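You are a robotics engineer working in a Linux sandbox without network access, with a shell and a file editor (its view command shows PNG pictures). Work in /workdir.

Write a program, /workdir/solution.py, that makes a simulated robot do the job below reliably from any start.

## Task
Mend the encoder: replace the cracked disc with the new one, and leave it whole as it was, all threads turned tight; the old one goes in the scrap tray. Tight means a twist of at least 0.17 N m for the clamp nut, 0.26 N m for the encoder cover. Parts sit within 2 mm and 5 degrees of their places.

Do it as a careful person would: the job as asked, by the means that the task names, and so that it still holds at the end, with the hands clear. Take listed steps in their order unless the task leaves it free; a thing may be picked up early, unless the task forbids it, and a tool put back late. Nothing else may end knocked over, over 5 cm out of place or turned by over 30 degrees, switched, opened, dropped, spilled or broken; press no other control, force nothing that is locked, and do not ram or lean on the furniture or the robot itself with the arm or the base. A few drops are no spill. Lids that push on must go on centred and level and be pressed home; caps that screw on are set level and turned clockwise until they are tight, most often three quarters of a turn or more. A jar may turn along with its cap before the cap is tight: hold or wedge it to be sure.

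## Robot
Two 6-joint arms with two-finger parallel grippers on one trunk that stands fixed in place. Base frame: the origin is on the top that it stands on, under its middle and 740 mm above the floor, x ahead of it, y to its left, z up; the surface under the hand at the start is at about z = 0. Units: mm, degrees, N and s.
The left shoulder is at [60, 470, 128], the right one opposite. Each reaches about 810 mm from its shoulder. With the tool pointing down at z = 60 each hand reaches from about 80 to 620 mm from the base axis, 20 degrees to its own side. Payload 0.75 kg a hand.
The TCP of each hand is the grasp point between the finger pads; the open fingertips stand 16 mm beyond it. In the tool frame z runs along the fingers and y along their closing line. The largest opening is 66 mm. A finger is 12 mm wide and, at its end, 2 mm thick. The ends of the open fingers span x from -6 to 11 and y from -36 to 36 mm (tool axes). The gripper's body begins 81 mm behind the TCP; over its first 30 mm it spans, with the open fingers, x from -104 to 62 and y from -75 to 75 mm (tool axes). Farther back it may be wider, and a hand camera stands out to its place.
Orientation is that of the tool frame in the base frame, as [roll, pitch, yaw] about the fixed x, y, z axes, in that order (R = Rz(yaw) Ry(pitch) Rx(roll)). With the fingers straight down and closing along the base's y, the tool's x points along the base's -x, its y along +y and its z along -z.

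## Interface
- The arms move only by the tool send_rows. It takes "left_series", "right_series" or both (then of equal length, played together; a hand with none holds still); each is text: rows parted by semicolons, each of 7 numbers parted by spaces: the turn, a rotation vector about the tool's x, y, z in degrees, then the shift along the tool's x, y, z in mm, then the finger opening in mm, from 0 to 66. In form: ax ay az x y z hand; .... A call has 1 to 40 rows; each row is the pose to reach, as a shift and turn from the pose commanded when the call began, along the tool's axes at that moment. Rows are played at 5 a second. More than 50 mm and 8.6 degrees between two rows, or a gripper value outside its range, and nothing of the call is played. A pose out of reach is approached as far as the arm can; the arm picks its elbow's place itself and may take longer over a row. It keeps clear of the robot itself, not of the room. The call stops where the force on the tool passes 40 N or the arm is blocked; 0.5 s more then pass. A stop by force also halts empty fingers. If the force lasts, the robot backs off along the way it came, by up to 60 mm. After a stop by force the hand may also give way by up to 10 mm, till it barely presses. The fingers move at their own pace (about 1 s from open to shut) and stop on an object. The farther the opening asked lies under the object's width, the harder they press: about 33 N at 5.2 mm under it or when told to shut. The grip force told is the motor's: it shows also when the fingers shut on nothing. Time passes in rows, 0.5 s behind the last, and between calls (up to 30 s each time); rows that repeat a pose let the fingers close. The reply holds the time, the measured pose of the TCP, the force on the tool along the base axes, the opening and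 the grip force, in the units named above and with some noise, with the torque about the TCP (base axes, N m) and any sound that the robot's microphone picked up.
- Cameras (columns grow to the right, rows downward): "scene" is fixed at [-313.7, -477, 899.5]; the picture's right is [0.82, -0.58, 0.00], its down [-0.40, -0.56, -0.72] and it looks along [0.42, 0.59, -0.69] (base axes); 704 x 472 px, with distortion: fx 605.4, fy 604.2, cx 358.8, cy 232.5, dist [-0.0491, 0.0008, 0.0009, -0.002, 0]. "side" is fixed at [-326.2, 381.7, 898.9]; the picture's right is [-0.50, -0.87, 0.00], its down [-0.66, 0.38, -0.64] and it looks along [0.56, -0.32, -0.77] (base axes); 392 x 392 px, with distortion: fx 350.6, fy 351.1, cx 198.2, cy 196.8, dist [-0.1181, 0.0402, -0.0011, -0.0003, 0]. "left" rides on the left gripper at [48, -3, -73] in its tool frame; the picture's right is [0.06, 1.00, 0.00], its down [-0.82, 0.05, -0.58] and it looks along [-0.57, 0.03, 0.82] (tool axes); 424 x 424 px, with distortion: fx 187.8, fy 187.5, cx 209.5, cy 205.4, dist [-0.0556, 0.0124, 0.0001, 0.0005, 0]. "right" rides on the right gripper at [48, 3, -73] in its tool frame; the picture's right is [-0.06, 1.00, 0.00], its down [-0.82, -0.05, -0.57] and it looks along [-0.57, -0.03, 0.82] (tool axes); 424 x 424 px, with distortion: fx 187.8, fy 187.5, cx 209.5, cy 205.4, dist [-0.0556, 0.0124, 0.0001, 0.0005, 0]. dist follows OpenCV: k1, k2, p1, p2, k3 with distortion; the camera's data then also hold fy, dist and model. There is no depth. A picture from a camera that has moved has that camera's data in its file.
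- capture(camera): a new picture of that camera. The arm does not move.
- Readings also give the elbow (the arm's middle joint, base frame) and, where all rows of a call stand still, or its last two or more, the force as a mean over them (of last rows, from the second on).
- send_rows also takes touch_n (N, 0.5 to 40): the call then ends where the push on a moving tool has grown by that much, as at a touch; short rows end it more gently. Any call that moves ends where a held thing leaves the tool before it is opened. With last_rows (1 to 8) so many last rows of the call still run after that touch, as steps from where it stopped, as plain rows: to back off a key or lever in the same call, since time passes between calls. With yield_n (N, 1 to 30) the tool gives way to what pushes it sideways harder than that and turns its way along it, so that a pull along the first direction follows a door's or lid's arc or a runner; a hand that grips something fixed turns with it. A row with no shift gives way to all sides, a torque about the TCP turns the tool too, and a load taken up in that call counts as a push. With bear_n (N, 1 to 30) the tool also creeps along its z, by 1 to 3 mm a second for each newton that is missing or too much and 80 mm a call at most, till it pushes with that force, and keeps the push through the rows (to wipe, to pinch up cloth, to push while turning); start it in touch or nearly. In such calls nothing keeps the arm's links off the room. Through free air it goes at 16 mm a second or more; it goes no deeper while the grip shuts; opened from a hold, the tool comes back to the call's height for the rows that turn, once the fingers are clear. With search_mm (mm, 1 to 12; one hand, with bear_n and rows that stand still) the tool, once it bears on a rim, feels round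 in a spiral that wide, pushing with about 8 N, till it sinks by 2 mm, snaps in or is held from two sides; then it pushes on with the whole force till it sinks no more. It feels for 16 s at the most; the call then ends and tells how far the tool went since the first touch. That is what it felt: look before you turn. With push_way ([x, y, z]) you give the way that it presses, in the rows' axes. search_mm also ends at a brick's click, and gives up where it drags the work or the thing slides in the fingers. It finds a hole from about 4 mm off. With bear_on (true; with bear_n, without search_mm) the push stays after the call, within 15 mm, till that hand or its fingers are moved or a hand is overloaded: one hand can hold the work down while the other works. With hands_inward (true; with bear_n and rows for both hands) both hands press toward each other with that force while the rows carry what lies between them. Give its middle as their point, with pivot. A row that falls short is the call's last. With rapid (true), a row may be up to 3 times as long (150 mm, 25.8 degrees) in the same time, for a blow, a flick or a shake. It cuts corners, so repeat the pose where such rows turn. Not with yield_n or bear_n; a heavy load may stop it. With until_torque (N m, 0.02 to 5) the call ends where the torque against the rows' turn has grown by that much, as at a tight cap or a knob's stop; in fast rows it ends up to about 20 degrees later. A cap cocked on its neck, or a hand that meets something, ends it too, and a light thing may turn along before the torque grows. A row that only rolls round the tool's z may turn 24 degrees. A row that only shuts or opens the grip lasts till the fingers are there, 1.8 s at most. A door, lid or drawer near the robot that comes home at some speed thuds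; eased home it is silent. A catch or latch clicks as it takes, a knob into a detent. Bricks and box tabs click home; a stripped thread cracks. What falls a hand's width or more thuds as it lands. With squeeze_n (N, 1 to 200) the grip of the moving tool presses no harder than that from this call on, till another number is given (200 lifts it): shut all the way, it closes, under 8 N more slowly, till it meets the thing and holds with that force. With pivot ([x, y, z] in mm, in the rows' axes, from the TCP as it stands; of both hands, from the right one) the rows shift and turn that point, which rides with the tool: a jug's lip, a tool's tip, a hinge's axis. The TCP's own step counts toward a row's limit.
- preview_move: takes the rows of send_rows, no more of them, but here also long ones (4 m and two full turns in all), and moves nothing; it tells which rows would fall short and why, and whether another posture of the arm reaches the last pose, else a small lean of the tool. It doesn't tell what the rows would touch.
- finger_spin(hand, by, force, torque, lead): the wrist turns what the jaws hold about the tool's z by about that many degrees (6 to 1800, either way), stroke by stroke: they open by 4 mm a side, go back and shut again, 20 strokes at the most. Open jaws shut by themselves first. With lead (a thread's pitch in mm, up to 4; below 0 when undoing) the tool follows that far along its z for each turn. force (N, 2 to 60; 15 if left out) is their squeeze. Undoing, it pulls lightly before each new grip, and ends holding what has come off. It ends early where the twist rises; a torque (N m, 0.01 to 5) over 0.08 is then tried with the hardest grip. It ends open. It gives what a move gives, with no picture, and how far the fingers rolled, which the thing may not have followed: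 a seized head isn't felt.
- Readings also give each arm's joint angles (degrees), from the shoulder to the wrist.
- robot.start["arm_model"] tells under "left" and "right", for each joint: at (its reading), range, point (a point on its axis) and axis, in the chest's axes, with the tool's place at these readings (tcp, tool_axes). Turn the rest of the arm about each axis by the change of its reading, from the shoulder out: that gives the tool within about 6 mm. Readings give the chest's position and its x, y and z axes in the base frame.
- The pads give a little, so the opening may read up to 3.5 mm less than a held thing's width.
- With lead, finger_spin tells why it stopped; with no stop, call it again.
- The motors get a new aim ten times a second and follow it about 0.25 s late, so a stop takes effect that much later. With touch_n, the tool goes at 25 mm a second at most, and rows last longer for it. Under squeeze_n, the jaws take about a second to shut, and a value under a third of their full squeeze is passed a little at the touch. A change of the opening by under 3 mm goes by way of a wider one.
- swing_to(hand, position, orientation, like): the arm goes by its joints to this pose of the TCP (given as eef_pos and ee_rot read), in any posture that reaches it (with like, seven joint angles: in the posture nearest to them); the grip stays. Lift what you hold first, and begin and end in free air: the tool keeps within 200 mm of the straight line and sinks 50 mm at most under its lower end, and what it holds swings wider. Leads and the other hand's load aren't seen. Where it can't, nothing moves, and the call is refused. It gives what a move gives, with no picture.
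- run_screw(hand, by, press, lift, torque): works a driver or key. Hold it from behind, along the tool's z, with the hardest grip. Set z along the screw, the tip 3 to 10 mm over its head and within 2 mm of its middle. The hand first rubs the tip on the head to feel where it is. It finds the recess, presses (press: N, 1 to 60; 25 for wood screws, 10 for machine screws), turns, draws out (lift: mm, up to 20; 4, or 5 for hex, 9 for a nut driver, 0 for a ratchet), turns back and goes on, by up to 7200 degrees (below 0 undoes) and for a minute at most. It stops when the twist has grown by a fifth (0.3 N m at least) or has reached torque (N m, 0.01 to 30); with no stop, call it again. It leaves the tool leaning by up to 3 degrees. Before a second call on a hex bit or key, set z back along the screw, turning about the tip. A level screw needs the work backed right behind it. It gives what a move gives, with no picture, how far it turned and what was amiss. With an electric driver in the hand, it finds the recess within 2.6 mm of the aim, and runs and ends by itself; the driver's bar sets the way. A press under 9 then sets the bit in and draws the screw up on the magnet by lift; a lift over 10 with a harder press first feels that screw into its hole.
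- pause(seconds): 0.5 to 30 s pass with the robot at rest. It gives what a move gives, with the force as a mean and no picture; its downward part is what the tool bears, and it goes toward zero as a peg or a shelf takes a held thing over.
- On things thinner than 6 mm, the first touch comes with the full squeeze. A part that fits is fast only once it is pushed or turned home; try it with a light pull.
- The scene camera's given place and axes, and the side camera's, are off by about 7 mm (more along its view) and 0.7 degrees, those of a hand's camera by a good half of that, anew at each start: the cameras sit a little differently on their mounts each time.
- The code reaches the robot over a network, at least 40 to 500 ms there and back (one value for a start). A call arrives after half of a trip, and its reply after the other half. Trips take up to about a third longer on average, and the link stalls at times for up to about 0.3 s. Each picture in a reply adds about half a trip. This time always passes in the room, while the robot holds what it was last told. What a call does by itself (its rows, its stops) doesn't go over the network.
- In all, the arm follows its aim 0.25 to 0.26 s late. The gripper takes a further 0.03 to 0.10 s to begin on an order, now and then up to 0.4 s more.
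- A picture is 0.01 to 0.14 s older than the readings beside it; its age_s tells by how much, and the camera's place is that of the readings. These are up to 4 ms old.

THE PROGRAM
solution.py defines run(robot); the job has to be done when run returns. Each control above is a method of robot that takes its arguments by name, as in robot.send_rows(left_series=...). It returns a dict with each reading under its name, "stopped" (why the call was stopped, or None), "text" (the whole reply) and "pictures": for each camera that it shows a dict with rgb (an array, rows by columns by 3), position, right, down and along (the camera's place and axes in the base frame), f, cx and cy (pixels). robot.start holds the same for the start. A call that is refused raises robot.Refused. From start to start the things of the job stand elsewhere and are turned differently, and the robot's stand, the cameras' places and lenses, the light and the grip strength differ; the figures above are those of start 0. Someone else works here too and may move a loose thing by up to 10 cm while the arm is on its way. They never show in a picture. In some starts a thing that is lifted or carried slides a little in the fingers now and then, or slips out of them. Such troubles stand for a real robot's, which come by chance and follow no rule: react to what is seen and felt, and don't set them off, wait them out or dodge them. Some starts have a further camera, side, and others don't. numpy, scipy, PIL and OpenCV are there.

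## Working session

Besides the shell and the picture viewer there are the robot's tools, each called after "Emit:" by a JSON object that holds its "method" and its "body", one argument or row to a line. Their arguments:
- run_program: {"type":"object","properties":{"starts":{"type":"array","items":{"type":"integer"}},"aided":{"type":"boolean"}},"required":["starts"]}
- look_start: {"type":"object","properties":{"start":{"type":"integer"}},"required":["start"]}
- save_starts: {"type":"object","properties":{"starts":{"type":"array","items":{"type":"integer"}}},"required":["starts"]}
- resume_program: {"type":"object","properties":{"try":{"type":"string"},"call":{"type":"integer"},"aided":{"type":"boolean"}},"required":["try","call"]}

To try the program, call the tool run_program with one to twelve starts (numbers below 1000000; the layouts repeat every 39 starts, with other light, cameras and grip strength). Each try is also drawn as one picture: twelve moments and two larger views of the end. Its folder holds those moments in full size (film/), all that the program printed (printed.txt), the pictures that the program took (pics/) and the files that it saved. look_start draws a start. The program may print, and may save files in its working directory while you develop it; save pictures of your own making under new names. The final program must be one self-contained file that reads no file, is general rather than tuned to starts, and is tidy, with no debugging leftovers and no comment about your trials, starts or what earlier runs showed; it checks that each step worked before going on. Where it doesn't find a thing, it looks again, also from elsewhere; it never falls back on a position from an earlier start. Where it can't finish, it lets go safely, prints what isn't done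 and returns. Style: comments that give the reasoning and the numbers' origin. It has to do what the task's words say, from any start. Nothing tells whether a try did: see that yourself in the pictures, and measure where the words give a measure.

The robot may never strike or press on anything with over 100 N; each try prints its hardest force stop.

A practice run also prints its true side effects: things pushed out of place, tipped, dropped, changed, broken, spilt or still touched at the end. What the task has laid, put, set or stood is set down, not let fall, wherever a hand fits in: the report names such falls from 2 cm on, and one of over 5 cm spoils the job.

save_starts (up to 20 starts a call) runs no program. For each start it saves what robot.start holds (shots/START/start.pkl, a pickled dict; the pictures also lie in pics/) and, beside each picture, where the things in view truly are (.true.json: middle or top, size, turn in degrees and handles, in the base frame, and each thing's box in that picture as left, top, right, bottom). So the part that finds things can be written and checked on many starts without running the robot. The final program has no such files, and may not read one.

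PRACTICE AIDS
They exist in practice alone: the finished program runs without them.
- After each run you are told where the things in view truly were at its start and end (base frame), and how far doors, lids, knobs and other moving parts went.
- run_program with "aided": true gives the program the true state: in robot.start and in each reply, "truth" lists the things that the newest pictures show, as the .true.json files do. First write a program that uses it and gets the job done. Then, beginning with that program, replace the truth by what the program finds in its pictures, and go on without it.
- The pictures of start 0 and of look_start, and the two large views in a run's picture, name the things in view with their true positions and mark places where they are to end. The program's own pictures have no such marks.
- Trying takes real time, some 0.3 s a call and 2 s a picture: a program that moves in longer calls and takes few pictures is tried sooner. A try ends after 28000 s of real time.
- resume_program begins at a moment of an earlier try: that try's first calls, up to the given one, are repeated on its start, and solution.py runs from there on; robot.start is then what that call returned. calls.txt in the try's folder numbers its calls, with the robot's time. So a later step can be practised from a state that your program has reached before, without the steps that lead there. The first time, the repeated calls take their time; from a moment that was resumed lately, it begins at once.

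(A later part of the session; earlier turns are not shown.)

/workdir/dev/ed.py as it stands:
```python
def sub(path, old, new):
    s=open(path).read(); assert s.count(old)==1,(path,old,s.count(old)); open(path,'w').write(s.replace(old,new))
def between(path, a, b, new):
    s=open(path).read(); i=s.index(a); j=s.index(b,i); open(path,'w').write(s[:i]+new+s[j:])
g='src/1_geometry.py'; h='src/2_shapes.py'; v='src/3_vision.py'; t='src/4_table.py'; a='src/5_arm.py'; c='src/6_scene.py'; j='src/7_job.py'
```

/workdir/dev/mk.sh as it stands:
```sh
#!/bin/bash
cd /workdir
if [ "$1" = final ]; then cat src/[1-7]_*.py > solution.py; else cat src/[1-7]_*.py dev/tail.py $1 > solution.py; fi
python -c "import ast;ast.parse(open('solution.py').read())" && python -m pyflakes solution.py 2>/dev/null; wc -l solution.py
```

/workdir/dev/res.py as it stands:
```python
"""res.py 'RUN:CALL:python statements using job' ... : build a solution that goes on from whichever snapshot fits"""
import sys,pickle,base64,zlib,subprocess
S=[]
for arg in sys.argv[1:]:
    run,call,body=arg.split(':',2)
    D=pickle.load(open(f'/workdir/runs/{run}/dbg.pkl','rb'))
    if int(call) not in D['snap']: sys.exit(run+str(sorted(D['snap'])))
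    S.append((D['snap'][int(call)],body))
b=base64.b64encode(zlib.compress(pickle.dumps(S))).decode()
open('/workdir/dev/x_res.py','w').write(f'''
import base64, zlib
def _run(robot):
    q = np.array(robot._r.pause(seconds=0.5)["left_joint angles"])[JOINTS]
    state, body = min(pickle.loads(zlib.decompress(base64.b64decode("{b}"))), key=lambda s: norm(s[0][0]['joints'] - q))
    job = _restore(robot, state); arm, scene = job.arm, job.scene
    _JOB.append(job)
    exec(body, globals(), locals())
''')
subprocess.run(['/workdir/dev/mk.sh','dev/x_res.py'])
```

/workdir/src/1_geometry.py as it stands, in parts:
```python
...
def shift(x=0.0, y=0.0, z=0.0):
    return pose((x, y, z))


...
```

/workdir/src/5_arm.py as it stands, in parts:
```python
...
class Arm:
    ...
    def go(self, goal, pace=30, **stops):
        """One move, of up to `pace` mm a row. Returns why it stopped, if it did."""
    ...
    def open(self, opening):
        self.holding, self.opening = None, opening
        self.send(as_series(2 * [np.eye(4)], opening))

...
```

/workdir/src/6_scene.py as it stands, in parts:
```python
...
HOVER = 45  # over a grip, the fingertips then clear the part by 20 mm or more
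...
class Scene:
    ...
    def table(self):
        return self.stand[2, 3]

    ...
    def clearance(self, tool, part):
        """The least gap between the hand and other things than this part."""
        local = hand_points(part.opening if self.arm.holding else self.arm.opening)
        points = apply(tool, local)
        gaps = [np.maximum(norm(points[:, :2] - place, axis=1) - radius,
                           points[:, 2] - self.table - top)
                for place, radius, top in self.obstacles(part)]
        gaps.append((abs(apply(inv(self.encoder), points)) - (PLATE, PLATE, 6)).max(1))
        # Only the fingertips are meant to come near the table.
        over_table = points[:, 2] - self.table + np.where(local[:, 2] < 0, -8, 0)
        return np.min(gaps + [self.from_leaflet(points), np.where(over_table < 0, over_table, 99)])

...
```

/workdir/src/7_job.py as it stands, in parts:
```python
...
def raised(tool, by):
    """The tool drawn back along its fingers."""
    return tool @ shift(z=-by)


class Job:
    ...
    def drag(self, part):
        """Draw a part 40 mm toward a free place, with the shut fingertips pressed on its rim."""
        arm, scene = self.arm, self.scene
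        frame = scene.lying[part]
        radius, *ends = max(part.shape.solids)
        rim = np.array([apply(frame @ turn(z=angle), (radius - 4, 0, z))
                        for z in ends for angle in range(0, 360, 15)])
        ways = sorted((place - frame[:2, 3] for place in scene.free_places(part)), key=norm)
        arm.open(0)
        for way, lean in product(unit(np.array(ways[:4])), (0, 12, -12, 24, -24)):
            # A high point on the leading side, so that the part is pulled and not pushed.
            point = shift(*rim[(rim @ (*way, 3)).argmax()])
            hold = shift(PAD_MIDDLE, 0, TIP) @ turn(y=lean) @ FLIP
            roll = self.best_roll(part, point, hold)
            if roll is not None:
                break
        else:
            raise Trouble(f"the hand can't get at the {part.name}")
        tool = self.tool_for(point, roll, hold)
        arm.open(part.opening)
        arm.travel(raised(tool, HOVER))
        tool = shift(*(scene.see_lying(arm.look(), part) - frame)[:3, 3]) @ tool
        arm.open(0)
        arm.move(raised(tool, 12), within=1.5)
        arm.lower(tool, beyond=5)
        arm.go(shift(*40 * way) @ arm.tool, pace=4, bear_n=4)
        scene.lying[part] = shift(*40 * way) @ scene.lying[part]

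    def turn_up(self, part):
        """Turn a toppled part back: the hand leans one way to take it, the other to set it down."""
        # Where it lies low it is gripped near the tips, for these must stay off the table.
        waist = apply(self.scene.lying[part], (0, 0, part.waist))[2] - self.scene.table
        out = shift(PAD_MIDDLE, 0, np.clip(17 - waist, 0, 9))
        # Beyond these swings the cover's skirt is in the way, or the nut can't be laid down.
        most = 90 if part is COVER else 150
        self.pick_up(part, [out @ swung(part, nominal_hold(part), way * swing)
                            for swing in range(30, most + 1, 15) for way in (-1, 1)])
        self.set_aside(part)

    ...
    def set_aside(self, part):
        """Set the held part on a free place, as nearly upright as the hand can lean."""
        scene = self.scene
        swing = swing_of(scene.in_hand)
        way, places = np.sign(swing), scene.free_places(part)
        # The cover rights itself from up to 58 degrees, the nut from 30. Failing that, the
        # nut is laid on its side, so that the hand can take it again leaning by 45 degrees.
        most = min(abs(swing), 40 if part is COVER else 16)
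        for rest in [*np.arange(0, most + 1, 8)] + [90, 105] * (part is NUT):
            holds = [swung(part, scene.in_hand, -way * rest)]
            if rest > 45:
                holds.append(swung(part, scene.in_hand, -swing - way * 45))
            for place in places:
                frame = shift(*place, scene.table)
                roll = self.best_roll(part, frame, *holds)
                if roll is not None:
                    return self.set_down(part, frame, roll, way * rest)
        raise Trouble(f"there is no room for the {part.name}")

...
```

```bash
cd /workdir && cat > /tmp/e.py <<'E'
exec(open('dev/ed.py').read())
sub(j,'''        arm.go(shift(*40 * way) @ arm.tool, pace=4, bear_n=4)
''','''        arm.go(raised(arm.tool, -1.5))  # the soft arm makes about 8 N of that
        arm.go(shift(*40 * way) @ arm.tool, pace=4, bear_n=6)
        arm.go(raised(arm.tool, HOVER), pace=15)
''')
sub(j,"else 150","else 135")
sub(j,"-swing - way * 45","-swing - way * 40")
sub(j,"take it again leaning by 45 degrees.","take it again from the other side.")
sub(c,'''        # Only the fingertips are meant to come near the table.
        over_table = points[:, 2] - self.table + np.where(local[:, 2] < 0, -8, 0)''','''        # Only the fingertips are meant to come near the table, whose height is 2 mm unsure.
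        over_table = points[:, 2] - self.table + np.where(local[:, 2] < 0, -8, 2)''')
E
python /tmp/e.py; N='print(job.attempt(job.take_off, NUT))'; C='print(job.attempt(job.take_off, COVER))'
python dev/res.py "032_start30:143:$N" "032_start20:423:$N" "032_start1:201:$N" "032_start13:148:$N" "032_start24:117:$C" "032_start30:72:$C" "029_start32:186:print(job.attempt(job.fit, NEW_DISC))"
```

```text
1790 solution.py
```

Emit:
{"method": "resume_program", "body": {
  "try": "runs/029_start32",
  "call": 186,
  "aided": true
}}

```text
start 32: the program ran to its end; ended at 714 s after 398 calls; force stops 0; side effects: none; picture: runs/042_start32/film.png
truly, at the start (base frame, mm): new disc middle [117.0, 305.0, 8.0], turned 166.0 degrees; encoder cover middle [125.0, 140.0, 82.0], turned -90.0 degrees; encoder scrap top [165.0, -90.0, 4.0], turned -90.0 degrees; leaflet middle [393.0, 152.0, 133.0], turned -93.0 degrees; disc carrier middle [180.0, 341.0, 11.0], turned -118.0 degrees; leaflet middle [424.0, -680.0, 133.0], turned -90.0 degrees; card tray left back ear middle [184.0, -558.0, 2.0], turned to 0.0 degrees (shut 90.0, open 0.0); card tray left outer wall middle [95.0, -552.0, 2.0], turned to 0.0 degrees (shut 90.0, open 0.0); card tray back wall middle [186.0, -680.0, 2.0], turned to 0.0 degrees (shut 90.0, open 0.0); red impeller middle [270.0, -770.0, 23.0], turned -90.0 degrees; card tray middle [95.0, -680.0, 2.0], turned -90.0 degrees; card tray left front ear middle [6.0, -558.0, 2.0], turned to 0.0 degrees (shut 90.0, open 0.0)
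truly, at the end (base frame, mm): new disc middle [125.0, 140.0, 76.0], turned -164.0 degrees; clamp nut middle [247.0, 108.0, 10.0], turned 16.0 degrees; encoder cover middle [11.0, 240.0, 28.0], turned -141.0 degrees; cracked disc middle [165.0, -76.0, 12.0], turned -90.0 degrees; encoder scrap top [165.0, -90.0, 4.0], turned -90.0 degrees; disc carrier middle [180.0, 341.0, 11.0], turned -118.0 degrees; scrap tray middle [165.0, -90.0, 12.0], turned -90.0 degrees; leaflet middle [393.0, 152.0, 133.0], turned -93.0 degrees; leaflet middle [424.0, -680.0, 133.0], turned -90.0 degrees; card tray left back ear middle [184.0, -558.0, 2.0], turned to 0.0 degrees (shut 90.0, open 0.0); card tray left outer wall middle [95.0, -552.0, 2.0], turned to 0.0 degrees (shut 90.0, open 0.0); card tray back wall middle [186.0, -680.0, 2.0], turned to 0.0 degrees (shut 90.0, open 0.0); red impeller middle [270.0, -770.0, 23.0], turned -90.0 degrees; card tray middle [95.0, -680.0, 2.0], turned -90.0 degrees; card tray left front ear middle [6.0, -558.0, 2.0], turned to 0.0 degrees (shut 90.0, open 0.0)
truly, parts that move: card tray left back ear turns from 90 (shut) to 0 (open) degrees: 0 at the start, 0 to 0 on the way, 0 at the end; card tray left outer wall turns from 90 (shut) to 0 (open) degrees: 0 at the start, 0 to 0 on the way, 0 at the end; card tray back wall turns from 90 (shut) to 0 (open) degrees: 0 at the start, 0 to 0 on the way, 0 at the end; card tray left front ear turns from 90 (shut) to 0 (open) degrees: 0 at the start, 0 to 0 on the way, 0 at the end
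Mishap: the new disc had to be drawn into the open.
Mishap: the new disc had to be drawn into the open.
Mishap: the new disc had to be drawn into the open.
Mishap: the new disc had to be drawn into the open.
Mishap: the new disc has slid in the fingers.
True
calls 397 pics 24 time 713.6 cpu 13
```

Emit:
{"method": "resume_program", "body": {
  "try": "runs/032_start30",
  "call": 72,
  "aided": true
}}

```text
start 30: the program ran to its end; ended at 480 s after 520 calls; force stops 0; side effects: none; picture: runs/043_start30/film.png
truly, at the start (base frame, mm): new disc middle [133.0, 244.0, 8.0], turned -52.0 degrees; encoder cover middle [175.0, 140.0, 82.0], turned -90.0 degrees; encoder scrap top [215.0, -90.0, 4.0], turned -90.0 degrees; leaflet middle [383.0, 230.0, 133.0], turned -91.0 degrees; card tray left back ear middle [234.0, -558.0, 2.0], turned to 0.0 degrees (shut 90.0, open 0.0); disc carrier middle [207.0, 288.0, 11.0], turned -111.0 degrees; card tray left inner wall middle [145.0, -488.0, 2.0], turned to 0.0 degrees (shut 90.0, open 0.0); leaflet middle [474.0, -680.0, 133.0], turned -90.0 degrees; card tray left wall top middle [145.0, -520.0, 2.0], turned to 0.0 degrees (shut 90.0, open 0.0); card tray left outer wall middle [145.0, -552.0, 2.0], turned to 0.0 degrees (shut 90.0, open 0.0); card tray back wall middle [236.0, -680.0, 2.0], turned to 0.0 degrees (shut 90.0, open 0.0); card tray middle [145.0, -680.0, 2.0], turned -90.0 degrees; card tray left front ear middle [56.0, -558.0, 2.0], turned to 0.0 degrees (shut 90.0, open 0.0); blue impeller middle [50.0, -320.0, 23.0], turned -79.0 degrees; red impeller middle [320.0, -770.0, 23.0], turned -90.0 degrees
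truly, at the end (base frame, mm): new disc middle [133.0, 244.0, 8.0], turned -52.0 degrees; clamp nut middle [175.0, 140.0, 93.0], turned -90.0 degrees; encoder cover middle [172.0, 352.0, 34.0], turned 72.0 degrees; cracked disc middle [175.0, 140.0, 76.0], turned -90.0 degrees; encoder scrap top [215.0, -90.0, 4.0], turned -90.0 degrees; disc carrier middle [208.0, 287.0, 11.0], turned -112.0 degrees; leaflet middle [383.0, 230.0, 133.0], turned -91.0 degrees; card tray left back ear middle [234.0, -558.0, 2.0], turned to 0.0 degrees (shut 90.0, open 0.0); card tray left inner wall middle [145.0, -488.0, 2.0], turned to 0.0 degrees (shut 90.0, open 0.0); leaflet middle [474.0, -680.0, 133.0], turned -90.0 degrees; card tray left wall top middle [145.0, -520.0, 2.0], turned to 0.0 degrees (shut 90.0, open 0.0); card tray left outer wall middle [145.0, -552.0, 2.0], turned to 0.0 degrees (shut 90.0, open 0.0); card tray back wall middle [236.0, -680.0, 2.0], turned to 0.0 degrees (shut 90.0, open 0.0); card tray middle [145.0, -680.0, 2.0], turned -90.0 degrees; card tray left front ear middle [56.0, -558.0, 2.0], turned to 0.0 degrees (shut 90.0, open 0.0); blue impeller middle [50.0, -320.0, 23.0], turned -79.0 degrees
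truly, parts that move: card tray left back ear turns from 90 (shut) to 0 (open) degrees: 0 at the start, 0 to 0 on the way, 0 at the end; card tray left inner wall turns from 90 (shut) to 0 (open) degrees: 0 at the start, 0 to 0 on the way, 0 at the end; card tray left wall top turns from 90 (shut) to 0 (open) degrees: 0 at the start, 0 to 0 on the way, 0 at the end; card tray left outer wall turns from 90 (shut) to 0 (open) degrees: 0 at the start, 0 to 0 on the way, 0 at the end; card tray back wall turns from 90 (shut) to 0 (open) degrees: 0 at the start, 0 to 0 on the way, 0 at the end; card tray left front ear turns from 90 (shut) to 0 (open) degrees: 0 at the start, 0 to 0 on the way, 0 at the end
Mishap: the cover had to be drawn into the open.
Mishap: the cover had to be drawn into the open.
Mishap: the cover had to be drawn into the open.
Mishap: the cover had to be drawn into the open.
Mishap: the cover had to be drawn into the open.
Mishap: the cover had to be drawn into the open.
Mishap: the cover had to be drawn into the open.
Mishap: the cover had to be drawn into the open.
False
calls 519 pics 16 time 479.9 cpu 82
```

Emit:
{"method": "resume_program", "body": {
  "try": "runs/032_start13",
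  "call": 148,
  "aided": true
}}

```text
start 13: the program ran to its end; ended at 405 s after 92 calls; force stops 0; side effects: encoder cover on the floor; picture: runs/044_start13/film.png
truly, at the start (base frame, mm): new disc middle [173.0, 290.0, 12.0], turned 76.0 degrees; encoder cover middle [175.0, 140.0, 82.0], turned -90.0 degrees; encoder scrap top [215.0, -90.0, 4.0], turned -90.0 degrees; leaflet middle [458.0, 267.0, 133.0], turned -92.0 degrees; card tray left back ear middle [234.0, -558.0, 2.0], turned to 0.0 degrees (shut 90.0, open 0.0); disc carrier middle [149.0, 347.0, 11.0], turned -74.0 degrees; card tray left inner wall middle [145.0, -488.0, 2.0], turned to 0.0 degrees (shut 90.0, open 0.0); leaflet middle [474.0, -680.0, 133.0], turned -90.0 degrees; card tray left wall top middle [145.0, -520.0, 2.0], turned to 0.0 degrees (shut 90.0, open 0.0); card tray left outer wall middle [145.0, -552.0, 2.0], turned to 0.0 degrees (shut 90.0, open 0.0); card tray back wall middle [236.0, -680.0, 2.0], turned to 0.0 degrees (shut 90.0, open 0.0); card tray middle [145.0, -680.0, 2.0], turned -90.0 degrees; blue impeller middle [50.0, -320.0, 23.0], turned -79.0 degrees; red impeller middle [320.0, -770.0, 23.0], turned -90.0 degrees
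truly, at the end (base frame, mm): new disc middle [173.0, 290.0, 12.0], turned 76.0 degrees; clamp nut middle [296.0, 169.0, 10.0], turned 19.0 degrees; encoder cover middle [192.0, -65.0, -706.0], turned -103.0 degrees; cracked disc middle [175.0, 140.0, 76.0], turned -90.0 degrees; encoder scrap top [215.0, -90.0, 4.0], turned -90.0 degrees; leaflet middle [465.0, 267.0, 133.0], turned -91.0 degrees; disc carrier middle [149.0, 347.0, 11.0], turned -74.0 degrees; scrap tray middle [215.0, -90.0, 12.0], turned -90.0 degrees; card tray left back ear middle [234.0, -558.0, 2.0], turned to 0.0 degrees (shut 90.0, open 0.0); card tray left inner wall middle [145.0, -488.0, 2.0], turned to 0.0 degrees (shut 90.0, open 0.0); leaflet middle [474.0, -680.0, 133.0], turned -90.0 degrees; card tray left wall top middle [145.0, -520.0, 2.0], turned to 0.0 degrees (shut 90.0, open 0.0); card tray left outer wall middle [145.0, -552.0, 2.0], turned to 0.0 degrees (shut 90.0, open 0.0); card tray back wall middle [236.0, -680.0, 2.0], turned to 0.0 degrees (shut 90.0, open 0.0); card tray middle [145.0, -680.0, 2.0], turned -90.0 degrees; blue impeller middle [50.0, -320.0, 23.0], turned -79.0 degrees
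truly, parts that move: card tray left back ear turns from 90 (shut) to 0 (open) degrees: 0 at the start, 0 to 0 on the way, 0 at the end; card tray left inner wall turns from 90 (shut) to 0 (open) degrees: 0 at the start, 0 to 0 on the way, 0 at the end; card tray left wall top turns from 90 (shut) to 0 (open) degrees: 0 at the start, 0 to 0 on the way, 0 at the end; card tray left outer wall turns from 90 (shut) to 0 (open) degrees: 0 at the start, 0 to 0 on the way, 0 at the end; card tray back wall turns from 90 (shut) to 0 (open) degrees: 0 at the start, 0 to 0 on the way, 0 at the end
Mishap: the clamp nut is no longer where it was.
Mishap: the clamp nut is no longer where it was.
True
calls 91 pics 19 time 405.0 cpu 12
```

```bash
cd /workdir; ls; wc -l src/*; cat dev/mk.sh; cat src/7_job*
```

```text
dev
pics
runs
shots
solution.py
src
start0
   91 src/1_geometry.py
  194 src/2_shapes.py
  175 src/3_vision.py
  114 src/4_table.py
  317 src/5_arm.py
  327 src/6_scene.py
  424 src/7_job.py
 1642 total
#!/bin/bash
cd /workdir
if [ "$1" = final ]; then cat src/[1-7]_*.py > solution.py; else cat src/[1-7]_*.py dev/tail.py $1 > solution.py; fi
python -c "import ast;ast.parse(open('solution.py').read())" && python -m pyflakes solution.py 2>/dev/null; wc -l solution.py
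# --------------------------------------------------------------------- job

STROKE = 300      # of the wrist's 350 degrees
TRAY_REACH = 566  # the tool still points down there when a disc is over the rim


def raised(tool, by):
    """The tool drawn back along its fingers."""
    return tool @ shift(z=-by)


class Job:
    def __init__(self, robot):
        self.robot = robot
        self.arm = Arm(robot)
        self.scene = Scene(self.arm)
        self.failed_rolls = []  # the wrist's roll at each mishap of the present step

    def tool_for(self, frame, roll, hold):
        """The tool's pose for a part at `frame` that is held as in `hold`."""
        # The part is round, so the tool may go round its axis, to the nearest to upright.
        upright = self.scene.over(frame[:2, 3], 0, roll)
        return untwisted(frame, upright @ hold) @ inv(hold)

    def best_roll(self, part, frame, *holds):
        """A roll of the wrist that keeps the hand clear in these holds; None if none does."""
        tools = {roll: [self.tool_for(frame, roll, hold) for hold in holds]
                 for roll in range(-160, 161, 10)}
        gaps = {roll: min(self.scene.clearance(tool, part) for tool in tools[roll])
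                for roll in tools}

        def cost(roll):
            # A gap of 12 mm is ample. Beyond that, the less roll the better, and
            # the more nearly level the two fingertips are.
            failures = sum(abs(roll - failed) < 25 for failed in self.failed_rolls)
            return (abs(roll) / 30 + 5 * failures - min(gaps[roll], 12)
                    + 20 * abs(tools[roll][0][2, 1]))

        for roll in sorted(tools, key=cost):
            if gaps[roll] > 0 and all(abs(tool[2, 1]) < 0.28  # the sine of 16 degrees
                                      and self.arm.reaches(raised(tool, HOVER), tool)
                                      for tool in tools[roll]):
                return roll
        return None

    def surround(self, part, roll, hold, see):
        """Bring the open fingers round a part, which `see` finds in a view."""
        arm = self.arm
        for _ in range(4):
            goal = self.tool_for(see(arm.look(), part), roll, hold)
            miss = (inv(goal) @ arm.tool)[:3, 3]
            if norm(miss) < 8:
                return arm.move(goal, within=1.2)
            if norm(miss[:2]) > 3:  # line up above it first
                arm.move(raised(arm.tool, max(0, HOVER + miss[2])))
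                arm.move(raised(goal, HOVER), within=2)
            arm.lower(goal)
            if arm.tool[2, 3] - goal[2, 3] > 6:
                raise Trouble(f"the fingers met something on their way to the {part.name}")
        raise Trouble(f"the hand doesn't settle round the {part.name}")

    def surround_fitted(self, part, roll):
        arm, scene = self.arm, self.scene
        goal = self.tool_for(scene.encoder @ shift(z=scene.fitted[part]), roll, nominal_hold(part))
        arm.open(part.opening)
        if norm(goal[:3, 3] - arm.tool[:3, 3]) > 8:
            arm.travel(raised(goal, HOVER))
        elif abs(roll - arm.roll_now) > 8:
            arm.roll(roll - arm.roll_now)
        self.surround(part, roll, nominal_hold(part), scene.see_fitted)

    def grip_fitted(self, part):
        try:
            self.arm.close_on(part)
        except Trouble:
            self.scene.lose(part)
            raise

    def lift(self, part, hold):
        """Draw the gripped part straight up, and see how it is held."""
        arm, scene = self.arm, self.scene
        clear = part.entry + 10 - scene.fitted[part] if part in scene.fitted else 25
        scene.in_hand = scene.gripped = hold
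        scene.lying[part] = arm.tool @ scene.in_hand
        scene.fitted.pop(part, None)
        if arm.go(shift(z=clear) @ arm.tool, pace=8):
            raise Trouble(f"the {part.name} caught on something")
        arm.move(arm.overhead(arm.tool))
        scene.see_held(arm.look())

    def unscrew(self, part):
        """Turn a part off its thread, and end holding it."""
        arm, scene = self.arm, self.scene
        rise = part.pitch * STROKE / 360
        for _ in range(int((part.loose - part.seat) / rise) + 5):
            self.surround_fitted(part, -STROKE / 2)
            self.grip_fitted(part)
            arm.roll(STROKE, rise)
            scene.fitted[part] = min(scene.fitted[part] + rise, part.loose)
            if scene.fitted[part] > part.loose - 1:
                # The arm is soft: on a thread that still holds, this is a light pull.
                before = arm.tool
                arm.go(raised(before, 5), pace=4)
                if arm.tool[2, 3] - before[2, 3] > 2:
                    return
                arm.go(raised(arm.tool, -4), pace=4)
        raise Trouble(f"the {part.name} doesn't come off its thread")

    def pick_up(self, part, holds):
        """Take a part from the table, in the first of these holds that has room."""
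        arm, scene = self.arm, self.scene
        for hold in holds:
            roll = self.best_roll(part, scene.lying[part], hold)
            if roll is not None:
                arm.travel(raised(self.tool_for(scene.lying[part], roll, hold), HOVER))
                self.surround(part, roll, hold, scene.see_lying)
                arm.close_on(part)
                return self.lift(part, hold)
        self.drag(part)
        raise Trouble(f"the {part.name} had to be drawn into the open")

    def drag(self, part):
        """Draw a part 40 mm toward a free place, with the shut fingertips pressed on its rim."""
        arm, scene = self.arm, self.scene
        frame = scene.lying[part]
        radius, *ends = max(part.shape.solids)
        rim = np.array([apply(frame @ turn(z=angle), (radius - 4, 0, z))
                        for z in ends for angle in range(0, 360, 15)])
        ways = sorted((place - frame[:2, 3] for place in scene.free_places(part)), key=norm)
        arm.open(0)
        for way, lean in product(unit(np.array(ways[:4])), (0, 12, -12, 24, -24)):
            # A high point on the leading side, so that the part is pulled and not pushed.
            point = shift(*rim[(rim @ (*way, 3)).argmax()])
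            hold = shift(PAD_MIDDLE, 0, TIP) @ turn(y=lean) @ FLIP
            roll = self.best_roll(part, point, hold)
            if roll is not None:
                break
        else:
            raise Trouble(f"the hand can't get at the {part.name}")
        tool = self.tool_for(point, roll, hold)
        arm.open(part.opening)
        arm.travel(raised(tool, HOVER))
        tool = shift(*(scene.see_lying(arm.look(), part) - frame)[:3, 3]) @ tool
        arm.open(0)
        arm.move(raised(tool, 12), within=1.5)
        arm.lower(tool, beyond=5)
        arm.go(raised(arm.tool, -1.5))  # the soft arm makes about 8 N of that
        arm.go(shift(*40 * way) @ arm.tool, pace=4, bear_n=6)
        arm.go(raised(arm.tool, HOVER), pace=15)
        scene.lying[part] = shift(*40 * way) @ scene.lying[part]

    def turn_up(self, part):
        """Turn a toppled part back: the hand leans one way to take it, the other to set it down."""
        # Where it lies low it is gripped near the tips, for these must stay off the table.
        waist = apply(self.scene.lying[part], (0, 0, part.waist))[2] - self.scene.table
        out = shift(PAD_MIDDLE, 0, np.clip(17 - waist, 0, 9))
        # Beyond these swings the cover's skirt is in the way, or the nut can't be laid down.
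        most = 90 if part is COVER else 135
        self.pick_up(part, [out @ swung(part, nominal_hold(part), way * swing)
                            for swing in range(30, most + 1, 15) for way in (-1, 1)])
        self.set_aside(part)

    def fetch(self, part):
        """Get a part into the hand, from the encoder or from the table."""
        arm, scene = self.arm, self.scene
        hold = nominal_hold(part)
        if arm.holding is part:
            return
        if part not in scene.fitted:
            arm.open(part.opening)
            scene.find(part)
        if part not in scene.fitted:
            for _ in range(3):
                if tilt(scene.lying[part]) > 45:
                    self.turn_up(part)
            # A leaning disc needs a leaning hand, or else one that grips it askew.
            return self.pick_up(part, [swung(part, hold, swing) for swing in (0, -7, 7, -14, 14)])
        if part.threaded:
            self.unscrew(part)
        else:
            self.surround_fitted(part, 0)
            self.grip_fitted(part)
        self.lift(part, hold)

    def let_go(self, part):
        """Open, and draw back far enough to see the part whole."""
        self.arm.open(part.opening)
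        self.arm.go(raised(self.arm.tool, HOVER), pace=15)

    def set_down(self, part, frame, roll, rest=0):
        """Lower the held part till it stands at this pose, or `rest` degrees short of it."""
        arm, scene = self.arm, self.scene
        floor = part.shape.lowest(frame)

        def goal():
            tool = self.tool_for(frame, roll, swung(part, scene.in_hand, -rest))
            return shift(z=floor - part.shape.lowest(tool @ scene.in_hand)) @ tool

        arm.travel(shift(z=HOVER) @ goal())
        scene.see_held(arm.look())
        arm.move(shift(z=HOVER) @ goal(), within=3)
        arm.lower(goal(), beyond=15)  # the table's height is known to 6 mm or so
        if arm.tool[2, 3] - goal()[2, 3] > 10:
            scene.see_held(arm.look())
        if arm.tool[2, 3] - goal()[2, 3] > 10:
            scene.bare &= norm(GRID - frame[:2, 3], axis=2) > part.radius
            raise Trouble(f"something lies where the {part.name} was to go")
        standing = arm.tool @ scene.in_hand
        scene.lying[part] = standing if abs(rest) > 45 else shift(*standing[:2, 3], floor)
        self.let_go(part)
        scene.see_lying(arm.look(), part)

    def set_aside(self, part):
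        """Set the held part on a free place, as nearly upright as the hand can lean."""
        scene = self.scene
        swing = swing_of(scene.in_hand)
        way, places = np.sign(swing), scene.free_places(part)
        # The cover rights itself from up to 58 degrees, the nut from 30. Failing that, the
        # nut is laid on its side, so that the hand can take it again from the other side.
        most = min(abs(swing), 40 if part is COVER else 16)
        for rest in [*np.arange(0, most + 1, 8)] + [90, 105] * (part is NUT):
            holds = [swung(part, scene.in_hand, -way * rest)]
            if rest > 45:
                holds.append(swung(part, scene.in_hand, -swing - way * 40))
            for place in places:
                frame = shift(*place, scene.table)
                roll = self.best_roll(part, frame, *holds)
                if roll is not None:
                    return self.set_down(part, frame, roll, way * rest)
        raise Trouble(f"there is no room for the {part.name}")

    def put_on(self, part):
        """Bring the held part over the encoder's axis, slide it down and let go."""
        arm, scene = self.arm, self.scene
        roll = STROKE / 2 if part.threaded else 0

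        def tool_at(height):
            return self.tool_for(scene.encoder @ shift(z=height), roll, scene.in_hand)

        def see_foot():
            """Where the part's foot is on the encoder, with both seen in one picture."""
            view = arm.look()
            scene.see_encoder(view)
            seen = scene.see_held(view)
            return (inv(scene.encoder) @ arm.tool @ scene.in_hand)[:3, 3], seen

        def slid_on():
            # On the shaft's tip the nut stands 4 mm too high, and would fall off.
            foot, _ = see_foot()
            return foot[2] < part.loose + 2.2 and norm(foot[:2]) < 2

        if scene.held_loosely():
            raise Trouble(f"the {part.name} has slid in the fingers")
        arm.travel(tool_at(part.entry + HOVER))
        for gap, within in (HOVER, 4), (15, 2), (5, 0.8):
            for _ in range(4):
                arm.move(tool_at(part.entry + gap), within)
                foot, seen = see_foot()
                if scene.held_loosely():
                    raise Trouble(f"the {part.name} has slid in the fingers")
                if seen and norm(foot[:2]) < within + 0.3:
                    break
            if norm(foot[:2]) > within + 2 or not seen:
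                raise Trouble(f"the {part.name} doesn't line up with the encoder")
        arm.lower(tool_at(part.loose), beyond=5)
        if not slid_on():  # it stands on an edge, or jams
            arm.feel_down()
            if not slid_on():
                raise Trouble(f"the {part.name} didn't slide on")
        scene.fitted[part] = part.loose
        del scene.lying[part]
        arm.open(part.opening)

    def screw_home(self, part):
        """Run a part down its thread until it meets its seat."""
        arm, scene = self.arm, self.scene
        sink, binding = part.pitch * STROKE / 360, 0
        for _ in range(int((part.loose - part.seat) / sink) + 6):
            self.surround_fitted(part, STROKE / 2)
            self.grip_fitted(part)
            # Aiming 3 mm too low pushes with 7 N, so that the thread catches.
            push = 3 if scene.fitted[part] > part.loose - 1.5 else 0
            reply = arm.roll(-STROKE, -sink - push, until_torque=0.15)
            # Running free, thread and wrist together show 0.12 N m at most.
            resisted = reply["stopped"] or reply["left_moment"][2] > 0.18
            if resisted and scene.fitted[part] - sink < part.seat + 0.8:
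                return
            scene.fitted[part] = max(scene.fitted[part] - sink, part.seat)
            binding = binding + 1 if resisted else 0
            if binding > 1:
                break
        self.unscrew(part)
        self.lift(part, nominal_hold(part))
        raise Trouble(f"the {part.name} doesn't run down its thread")

    def tighten(self, part):
        """Turn a seated part on in small steps; returns the twist reached (N m)."""
        arm = self.arm

        def step():
            return arm.roll(-4, rest=3)["left_moment"][2]

        # The wrist's friction shows as a torque too: measure it with open fingers.
        self.surround_fitted(part, 90)
        friction = np.mean([step() for _ in range(4)][1:])
        self.grip_fitted(part)
        # Single readings scatter by 0.04 N m, hence the mean of three. The aim is half
        # as much again as the mark; the pads creep on the nut, so that takes many steps.
        twists, reached = [], 0.0
        while len(twists) < 20 and reached < 1.5 * part.tight:
            twists.append(step() - friction)
            reached = max(reached, sum(twists[-3:]) / 3)
        return reached

    # The steps. Each can be begun again after a mishap.

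    def get_ready(self):
        arm = self.arm
        park_right_arm(self.robot)
        arm.move(shift(z=max(0, LOOKOUT_HEIGHT - arm.tool[2, 3])) @ arm.tool)
        for tool in self.scene.lookouts():
            arm.travel(tool)
            if arm.find_mount():
                return self.scene.survey()
        raise Trouble("the hand camera doesn't show the fingers")

    def take_off(self, part):
        self.fetch(part)
        self.set_aside(part)

    def scrap(self, part):
        arm, scene = self.arm, self.scene
        self.fetch(part)
        scene.find_tray()
        # The disc has 22 mm of room or more each way, so it may stop 15 mm short
        # of the tray's middle. Beyond that, the tool leans out to reach.
        out = scene.tray - arm.base
        place = scene.tray - unit(out) * np.clip(norm(out) - TRAY_REACH, 0, 15)
        for lean in 0, 8, 16, 24:
            frame = (shift(*place, scene.table + 4 + part.radius * np.sin(np.radians(lean)))
                     @ turn(*lean * np.cross((*unit(out), 0), (0, 0, 1))))
            roll = self.best_roll(part, frame, scene.in_hand)
            if roll is not None:
                break
        else:
            raise Trouble("the hand can't get into the tray")
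        self.set_down(part, frame, roll)
        # The tray is loose too. Within 35 mm of its middle, the disc is inside the rim.
        scene.find_tray()
        if norm(scene.lying[part][:2, 3] - scene.tray) > 35:
            raise Trouble(f"the {part.name} isn't in the tray")

    def fit(self, part):
        arm, scene = self.arm, self.scene
        if part not in scene.fitted:
            self.fetch(part)
            self.put_on(part)
        if part.threaded:
            self.screw_home(part)
            twist = self.tighten(part)
            print(f"The {part.name} is turned to {twist:.2f} N m.")
            if twist < part.tight:
                raise Trouble(f"the {part.name} isn't tight")
        # With the open fingers still round the part, its height shows to 0.5 mm.
        arm.open(part.opening)
        for _ in range(4):
            if scene.measure_height(arm.look(), part, FAIR_MATCH):
                break
            arm.roll(-np.copysign(70, arm.roll_now))  # glare goes with the way of looking
        else:
            scene.lose(part)
            raise Trouble(f"the {part.name} doesn't show on the encoder")
        if abs(scene.fitted[part] - part.seat) > 1.8:
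            self.fetch(part)
            raise Trouble(f"the {part.name} wasn't on its seat")
        self.let_go(part)

    def back_off(self):
        """Get clear above the work; only a part that is off the encoder stays held."""
        arm = self.arm
        if arm.holding is None or arm.holding in self.scene.fitted:
            arm.open(max(arm.opening, min(arm.width + 16, 66)))
        if arm.tool[2, 3] < TRAVEL_HEIGHT - 10:
            arm.go(shift(z=HOVER) @ arm.tool, pace=15)
            arm.go(arm.overhead(arm.tool))

    def attempt(self, step, *parts):
        """Try a step a few times, getting clear after each mishap; True if it worked."""
        self.failed_rolls = []
        for number in range(8):
            try:
                if number:
                    self.back_off()
                if self.arm.holding and (number % 2 == 0 or self.scene.held_loosely()):
                    self.set_aside(self.arm.holding)  # a new grip may do better
                step(*parts)
                return True
            except (Trouble, self.robot.Refused) as trouble:
                print(f"Mishap: {trouble}.")
                self.failed_rolls.append(self.arm.roll_now)
        return False

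    def withdraw(self):
        """End with an empty hand, well above the work."""
        self.back_off()
        if self.arm.holding:
            self.set_aside(self.arm.holding)
        self.arm.travel(self.scene.lookouts()[0])


def run(robot):
    job = Job(robot)
    steps = [("find the things", job.get_ready),
             ("take off the cover", job.take_off, COVER),
             ("take off the clamp nut", job.take_off, NUT),
             ("scrap the old disc", job.scrap, OLD_DISC),
             ("fit the new disc", job.fit, NEW_DISC),
             ("screw on the clamp nut", job.fit, NUT),
             ("screw on the cover", job.fit, COVER)]
    while steps and job.attempt(*steps[0][1:]):
        del steps[0]
    if not job.attempt(job.withdraw):
        steps.append(("get the hand clear",))
    print(f"Not done: {', '.join(step[0] for step in steps)}." if steps else "Done.")
```

```bash
cd /workdir; cat src/1_geometry.py src/2_shapes.py
```

```text
"""Replace the cracked code disc of the angle encoder, with the left arm.

The cover and the clamp nut are unscrewed and set aside, the old disc goes into
the scrap tray, the new one onto the shaft, and nut and cover are screwed tight.

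The arm's readings are millimetres and degrees off, and the bores forgive about
2 mm. So each step is steered by the hand camera: outlines of known size are
fitted to the edges in its pictures, which gives the pose of the encoder, of a
part on the table, and of a part between the fingers.

Lengths are in mm, angles in degrees, poses are 4 x 4 matrices in the base
frame. A part's own frame has its origin in the middle of its foot, z up.
"""
from dataclasses import dataclass, replace
from itertools import product

import cv2
import numpy as np
from numpy.linalg import inv, norm
from scipy.optimize import least_squares
from scipy.spatial.transform import Rotation


class Trouble(Exception):
    """A step did not come out as it should."""


class Slipped(Trouble):
    """The held part has left the fingers."""


# ---------------------------------------------------------------- geometry

def pose(place=(0, 0, 0), axes=np.eye(3)):
    result = np.eye(4)
    result[:3, :3], result[:3, 3] = axes, place
    return result


def rotation(vector):
    return Rotation.from_rotvec(vector, degrees=True).as_matrix()


def rotvec(axes):
    return Rotation.from_matrix(axes).as_rotvec(degrees=True)


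def shift(x=0.0, y=0.0, z=0.0):
    return pose((x, y, z))


def turn(x=0.0, y=0.0, z=0.0):
    return pose(axes=rotation((x, y, z)))


def apply(frame, points):
    return np.asarray(points, float) @ frame[:3, :3].T + frame[:3, 3]


def unit(vectors):
    return vectors / np.maximum(norm(vectors, axis=-1, keepdims=True), 1e-9)


def heading(vector):
    return np.degrees(np.arctan2(vector[1], vector[0]))


def tilt(frame):
    """The angle between a frame's z and that of the frame it is given in."""
    return np.degrees(np.arccos(np.clip(frame[2, 2], -1, 1)))


def untwisted(frame, like):
    """A round part's frame, spun about its own z to lie closest to `like`."""
    between = frame[:3, :3].T @ like[:3, :3]
    return frame @ turn(z=heading([between[0, 0] + between[1, 1],
                                   between[1, 0] - between[0, 1]]))


def read_pose(reply, hand):
    axes = Rotation.from_euler("xyz", reply[hand + "_ee_rot"], degrees=True)
    return pose(reply[hand + "_eef_pos"], axes.as_matrix())


def as_series(steps, opening):
    """Poses relative to the start of a call, as the text that the arm takes."""
    return ";".join(" ".join(f"{value:.3f}" for value in
                             (*rotvec(step[:3, :3]), *step[:3, 3], opening))
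                    for step in steps)


# ------------------------------------------------------------------ shapes

# An edge is looked for in one of two layers of a picture: its brightness, or
# red less blue, in which the orange cover and the brass nut stand out.
LIGHT, WARM = 0, 1


@dataclass(frozen=True)
class Shape:
    """A thing's edges, and the cylinders of it that hide what lies behind.

    Each edge ends with its layer and a sign: +1 where the layer is higher on
    the inner side, -1 where it is lower, 0 where that depends on the light.
    """
    solids: tuple = ()  # radius, foot, top
    rings: tuple = ()   # radius, height, ...
    walls: tuple = ()   # radius, foot, top, ...: a cylinder's two sides as seen
    lines: tuple = ()   # one end, other end, outward direction, ...
    plain: bool = False  # whether to leave out colour edges with the thing itself behind them

    def carrying(self, other, height):
        """This shape with a round one standing on its axis."""
        return Shape(
            self.solids + tuple((r, a + height, b + height) for r, a, b in other.solids),
            self.rings + tuple((r, z + height, *rest) for r, z, *rest in other.rings),
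            self.walls + tuple((r, a + height, b + height, *rest)
                               for r, a, b, *rest in other.walls),
            self.lines)

    def lowest(self, frame):
        """The height of its lowest point at this pose."""
        return frame[2, 3] + min(z * frame[2, 2] - radius * norm(frame[2, :2])
                                 for radius, *ends in self.solids for z in ends)

    def hides(self, points, eye, margin):
        """Which lines of sight pass through the solids, grown by `margin`."""
        sight = eye - points
        rise = np.where(abs(sight[:, 2]) < 1e-6, 1e-6, sight[:, 2])
        nearest = -(points[:, :2] * sight[:, :2]).sum(1) / ((sight[:, :2] ** 2).sum(1) + 1e-9)
        hidden = np.zeros(len(points), bool)
        for radius, foot, top in self.solids:
            ends = (np.array([[foot - margin], [top + margin]]) - points[:, 2]) / rise
            first, last = np.clip(np.sort(ends, 0), 0, 1)
            at = points + np.clip(nearest, first, last)[:, None] * sight
            hidden |= (last > first) & (norm(at[:, :2], axis=1) < radius + margin)
        return hidden

    def outline(self, eye, gap):
        """Points `gap` apart on the edges that `eye` sees.

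        Columns: place (3), along the edge (3), outward (3), layer, sign.
        """
        rows = []

        def add(points, along, outward, *kind):
            rows.append(np.hstack([points] + [np.broadcast_to(v, (len(points), np.shape(v)[-1]))
                                              for v in (along, outward, kind)]))

        def add_line(a, b, outward, *kind):
            a, b = np.array(a, float), np.array(b, float)
            seen_length = norm(np.cross(b - a, unit(eye - a)))
            add(np.linspace(a, b, int(seen_length / gap) + 3)[1:-1], unit(b - a), outward, *kind)

        for radius, z, *kind in self.rings:
            angles = np.linspace(0, 2 * np.pi, max(16, int(2 * np.pi * radius / gap)), False)
            outward = np.c_[np.cos(angles), np.sin(angles), 0 * angles]
            add(radius * outward + (0, 0, z), np.cross((0, 0, 1), outward), outward, *kind)
        for radius, foot, top, *kind in self.walls:
            if norm(eye[:2]) > 1.1 * radius:
                spread = np.degrees(np.arccos(radius / norm(eye[:2])))
                for angle in heading(eye) - spread, heading(eye) + spread:
                    outward = rotation((0, 0, angle))[:, 0]
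                    add_line(radius * outward + (0, 0, foot), radius * outward + (0, 0, top),
                             outward, *kind)
        for line in self.lines:
            add_line(*line)
        edges = np.vstack(rows)
        if self.plain:
            beyond = edges[:, :3] + edges[:, 6:9] + 100 * unit(edges[:, :3] - eye)
            edges = edges[(edges[:, 9] != WARM) | ~self.hides(beyond, eye, -0.2)]
        return edges[~self.hides(edges[:, :3], eye, -0.2)]


# The sizes below are measured on the things themselves, from pictures taken
# all round them; the cover's 79 mm and the disc's 60 mm set the scale.
PLATE = 62.2  # half the side of the encoder's base plate
HOUSING = Shape(  # plate, black body with its lip, bright flange
    solids=((48.9, 5.7, 44.7), (49.9, 40, 44.7), (42.8, 44.7, 53.5)),
    rings=((48.9, 5.7, LIGHT, -1), (49.9, 44.7, LIGHT, -1),
           (42.8, 44.7, LIGHT, 1), (42.8, 53.5, LIGHT, 1)),
    walls=((48.9, 5.7, 40, LIGHT, -1),),
    lines=tuple((*apply(turn(z=side), [(PLATE, -PLATE, 5.7), (PLATE, PLATE, 5.7), (1, 0, 0)]),
                 LIGHT, 1) for side in (0, 90, 180, 270)))
BOARD = Shape(solids=((35, 53.5, 63), (4, 63, 100)))  # cover's thread with the board, shaft
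ARM_FOOT = Shape(solids=((104, 0, 10),))  # an eight-sided plate
COVER_SHAPE = Shape(  # skirt and knob
    solids=((39.5, 0, 25.8), (23.7, 25.8, 56)),
    rings=((39.5, 0.3, WARM, 1), (39.5, 25.8, WARM, 1), (23.7, 56, WARM, 1)),
    walls=((39.5, 0, 25.8, WARM, 1), (23.7, 25.8, 56, WARM, 1)))
NUT_SHAPE = Shape(  # knurled head on a narrow collar, and both ends of the bore
    solids=((7, 0, 8.2), (12, 8.2, 19)),
    rings=((12, 19, WARM, 1), (12, 8.2, WARM, 1), (4.55, 19, LIGHT, -1),
           (7, 0, WARM, 1), (4.55, 0, LIGHT, -1)),
    walls=((12, 8.2, 19, WARM, 1), (7, 0, 8.2, WARM, 1)))
NEW_DISC_SHAPE = Shape(  # white rim, both ends of the dark slits, hub and bore
    solids=((30, 0, 3), (10.5, 3, 16)),
    rings=((30, 3, LIGHT, 1), (28.8, 3, LIGHT, -1), (22.4, 3, LIGHT, 1),
           (10.5, 16, LIGHT, 0), (4.5, 16, LIGHT, -1)))
OLD_DISC_SHAPE = Shape(  # the same, but brown round its grey hub
    solids=NEW_DISC_SHAPE.solids,
    rings=((30, 3, WARM, 0), (22.4, 3, WARM, 1), (10.5, 3, WARM, -1),
           (10.5, 16, LIGHT, 0), (4.5, 16, LIGHT, -1)))

# A finger's outline as its camera sees it, in tool axes, with y counted from
# the pad: up the front ridge, the two corners of the tip, up the back edge.
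FINGER = np.array([(12.65, 12.0, -8.1), (8.0, 2.0, 15.6), (8.0, 0.1, 15.6),
                   (-1.7, 0.0, 15.1), (-18.2, 4.5, -28.9)])
TIP = 15.5  # how far the tips stand beyond the TCP
PAD_MIDDLE = 3.0  # the tips' middle lies this far off the roll axis, along x


def finger_corners(opening):
    return [(FINGER + (0, opening / 2, 0)) * (1, side, 1) for side in (1, -1)]


def finger_shape(opening):
    lines = []
    for corners in finger_corners(opening):
        inward = (0, -np.sign(corners[0, 1]), 0)
        lines += [(corners[0], corners[1], (1, 0, 0), LIGHT, -1),
                  (corners[2], corners[3], inward, LIGHT, -1),
                  (corners[3], corners[4], inward, LIGHT, -1)]
    return Shape(lines=tuple(lines))


@dataclass(frozen=True)
class Part:
    name: str
    shape: Shape
    width: float        # across the place where it is gripped
    grip: float         # the TCP's height over its foot when it is gripped
    waist: float        # the height over its foot at which the pads then press
    seat: float         # its foot's height over the table when it is home
    entry: float        # its foot's height where it first meets shaft or thread
    loose: float        # its foot's height when it has slid on as far as it goes
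    pitch: float = 0.0
    tight: float = 0.0  # N m, from the task
    warm: bool = True   # orange, brass or brown, as against white
    rests: tuple = ()   # the tilts at which it can lie when it has toppled

    @property
    def threaded(self):
        return self.pitch > 0

    @property
    def radius(self):
        return max(radius for radius, _, _ in self.shape.solids)

    @property
    def height(self):
        return max(top for _, _, top in self.shape.solids)

    @property
    def opening(self):
        """Leaves 8 mm of air a side, and keeps the tips within a disc's rim."""
        return min(self.width + 16, 66)

    def middle(self, frame):
        return apply(frame, (0, 0, self.height / 2))

    def resting_poses(self, place, table):
        """The ways in which it can lie on the table with its middle at this place."""
        poses = []
        for angle in (0, *self.rests):
            # Bearings so close that its edges lie within 3 mm of one of them.
            count = max(1, int(self.radius * np.sin(np.radians(angle))))
            for bearing in np.arange(count) * 360 / count:
                frame = shift(*place) @ turn(z=bearing) @ turn(y=angle) @ shift(z=-self.height / 2)
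                poses.append(shift(z=table - self.shape.lowest(frame)) @ frame)
        return poses


# The grips leave the tips 7 mm over the cover's shoulder, 3 mm over the nut's
# foot and 3 mm over a disc's face, so that they drag on nothing.
# Toppled, a part lies on its wide cylinder, on the edges of both, or on its head.
COVER = Part("cover", COVER_SHAPE, 47.4, 48.5, 44.5, 54, 62, 58.7,
             pitch=1.5, tight=0.26, rests=(90, 117.6, 180))
NUT = Part("clamp nut", NUT_SHAPE, 24, 18.5, 13.6, 84, 98, 91.7,
           pitch=1.25, tight=0.17, rests=(58.6, 90, 180))
OLD_DISC = Part("old disc", OLD_DISC_SHAPE, 21, 21.5, 11, 68, 98, 68)
NEW_DISC = Part("new disc", NEW_DISC_SHAPE, 21, 21.5, 11, 68, 98, 68, warm=False)
CLOSED_ENCODER = HOUSING.carrying(COVER_SHAPE, COVER.seat)
```

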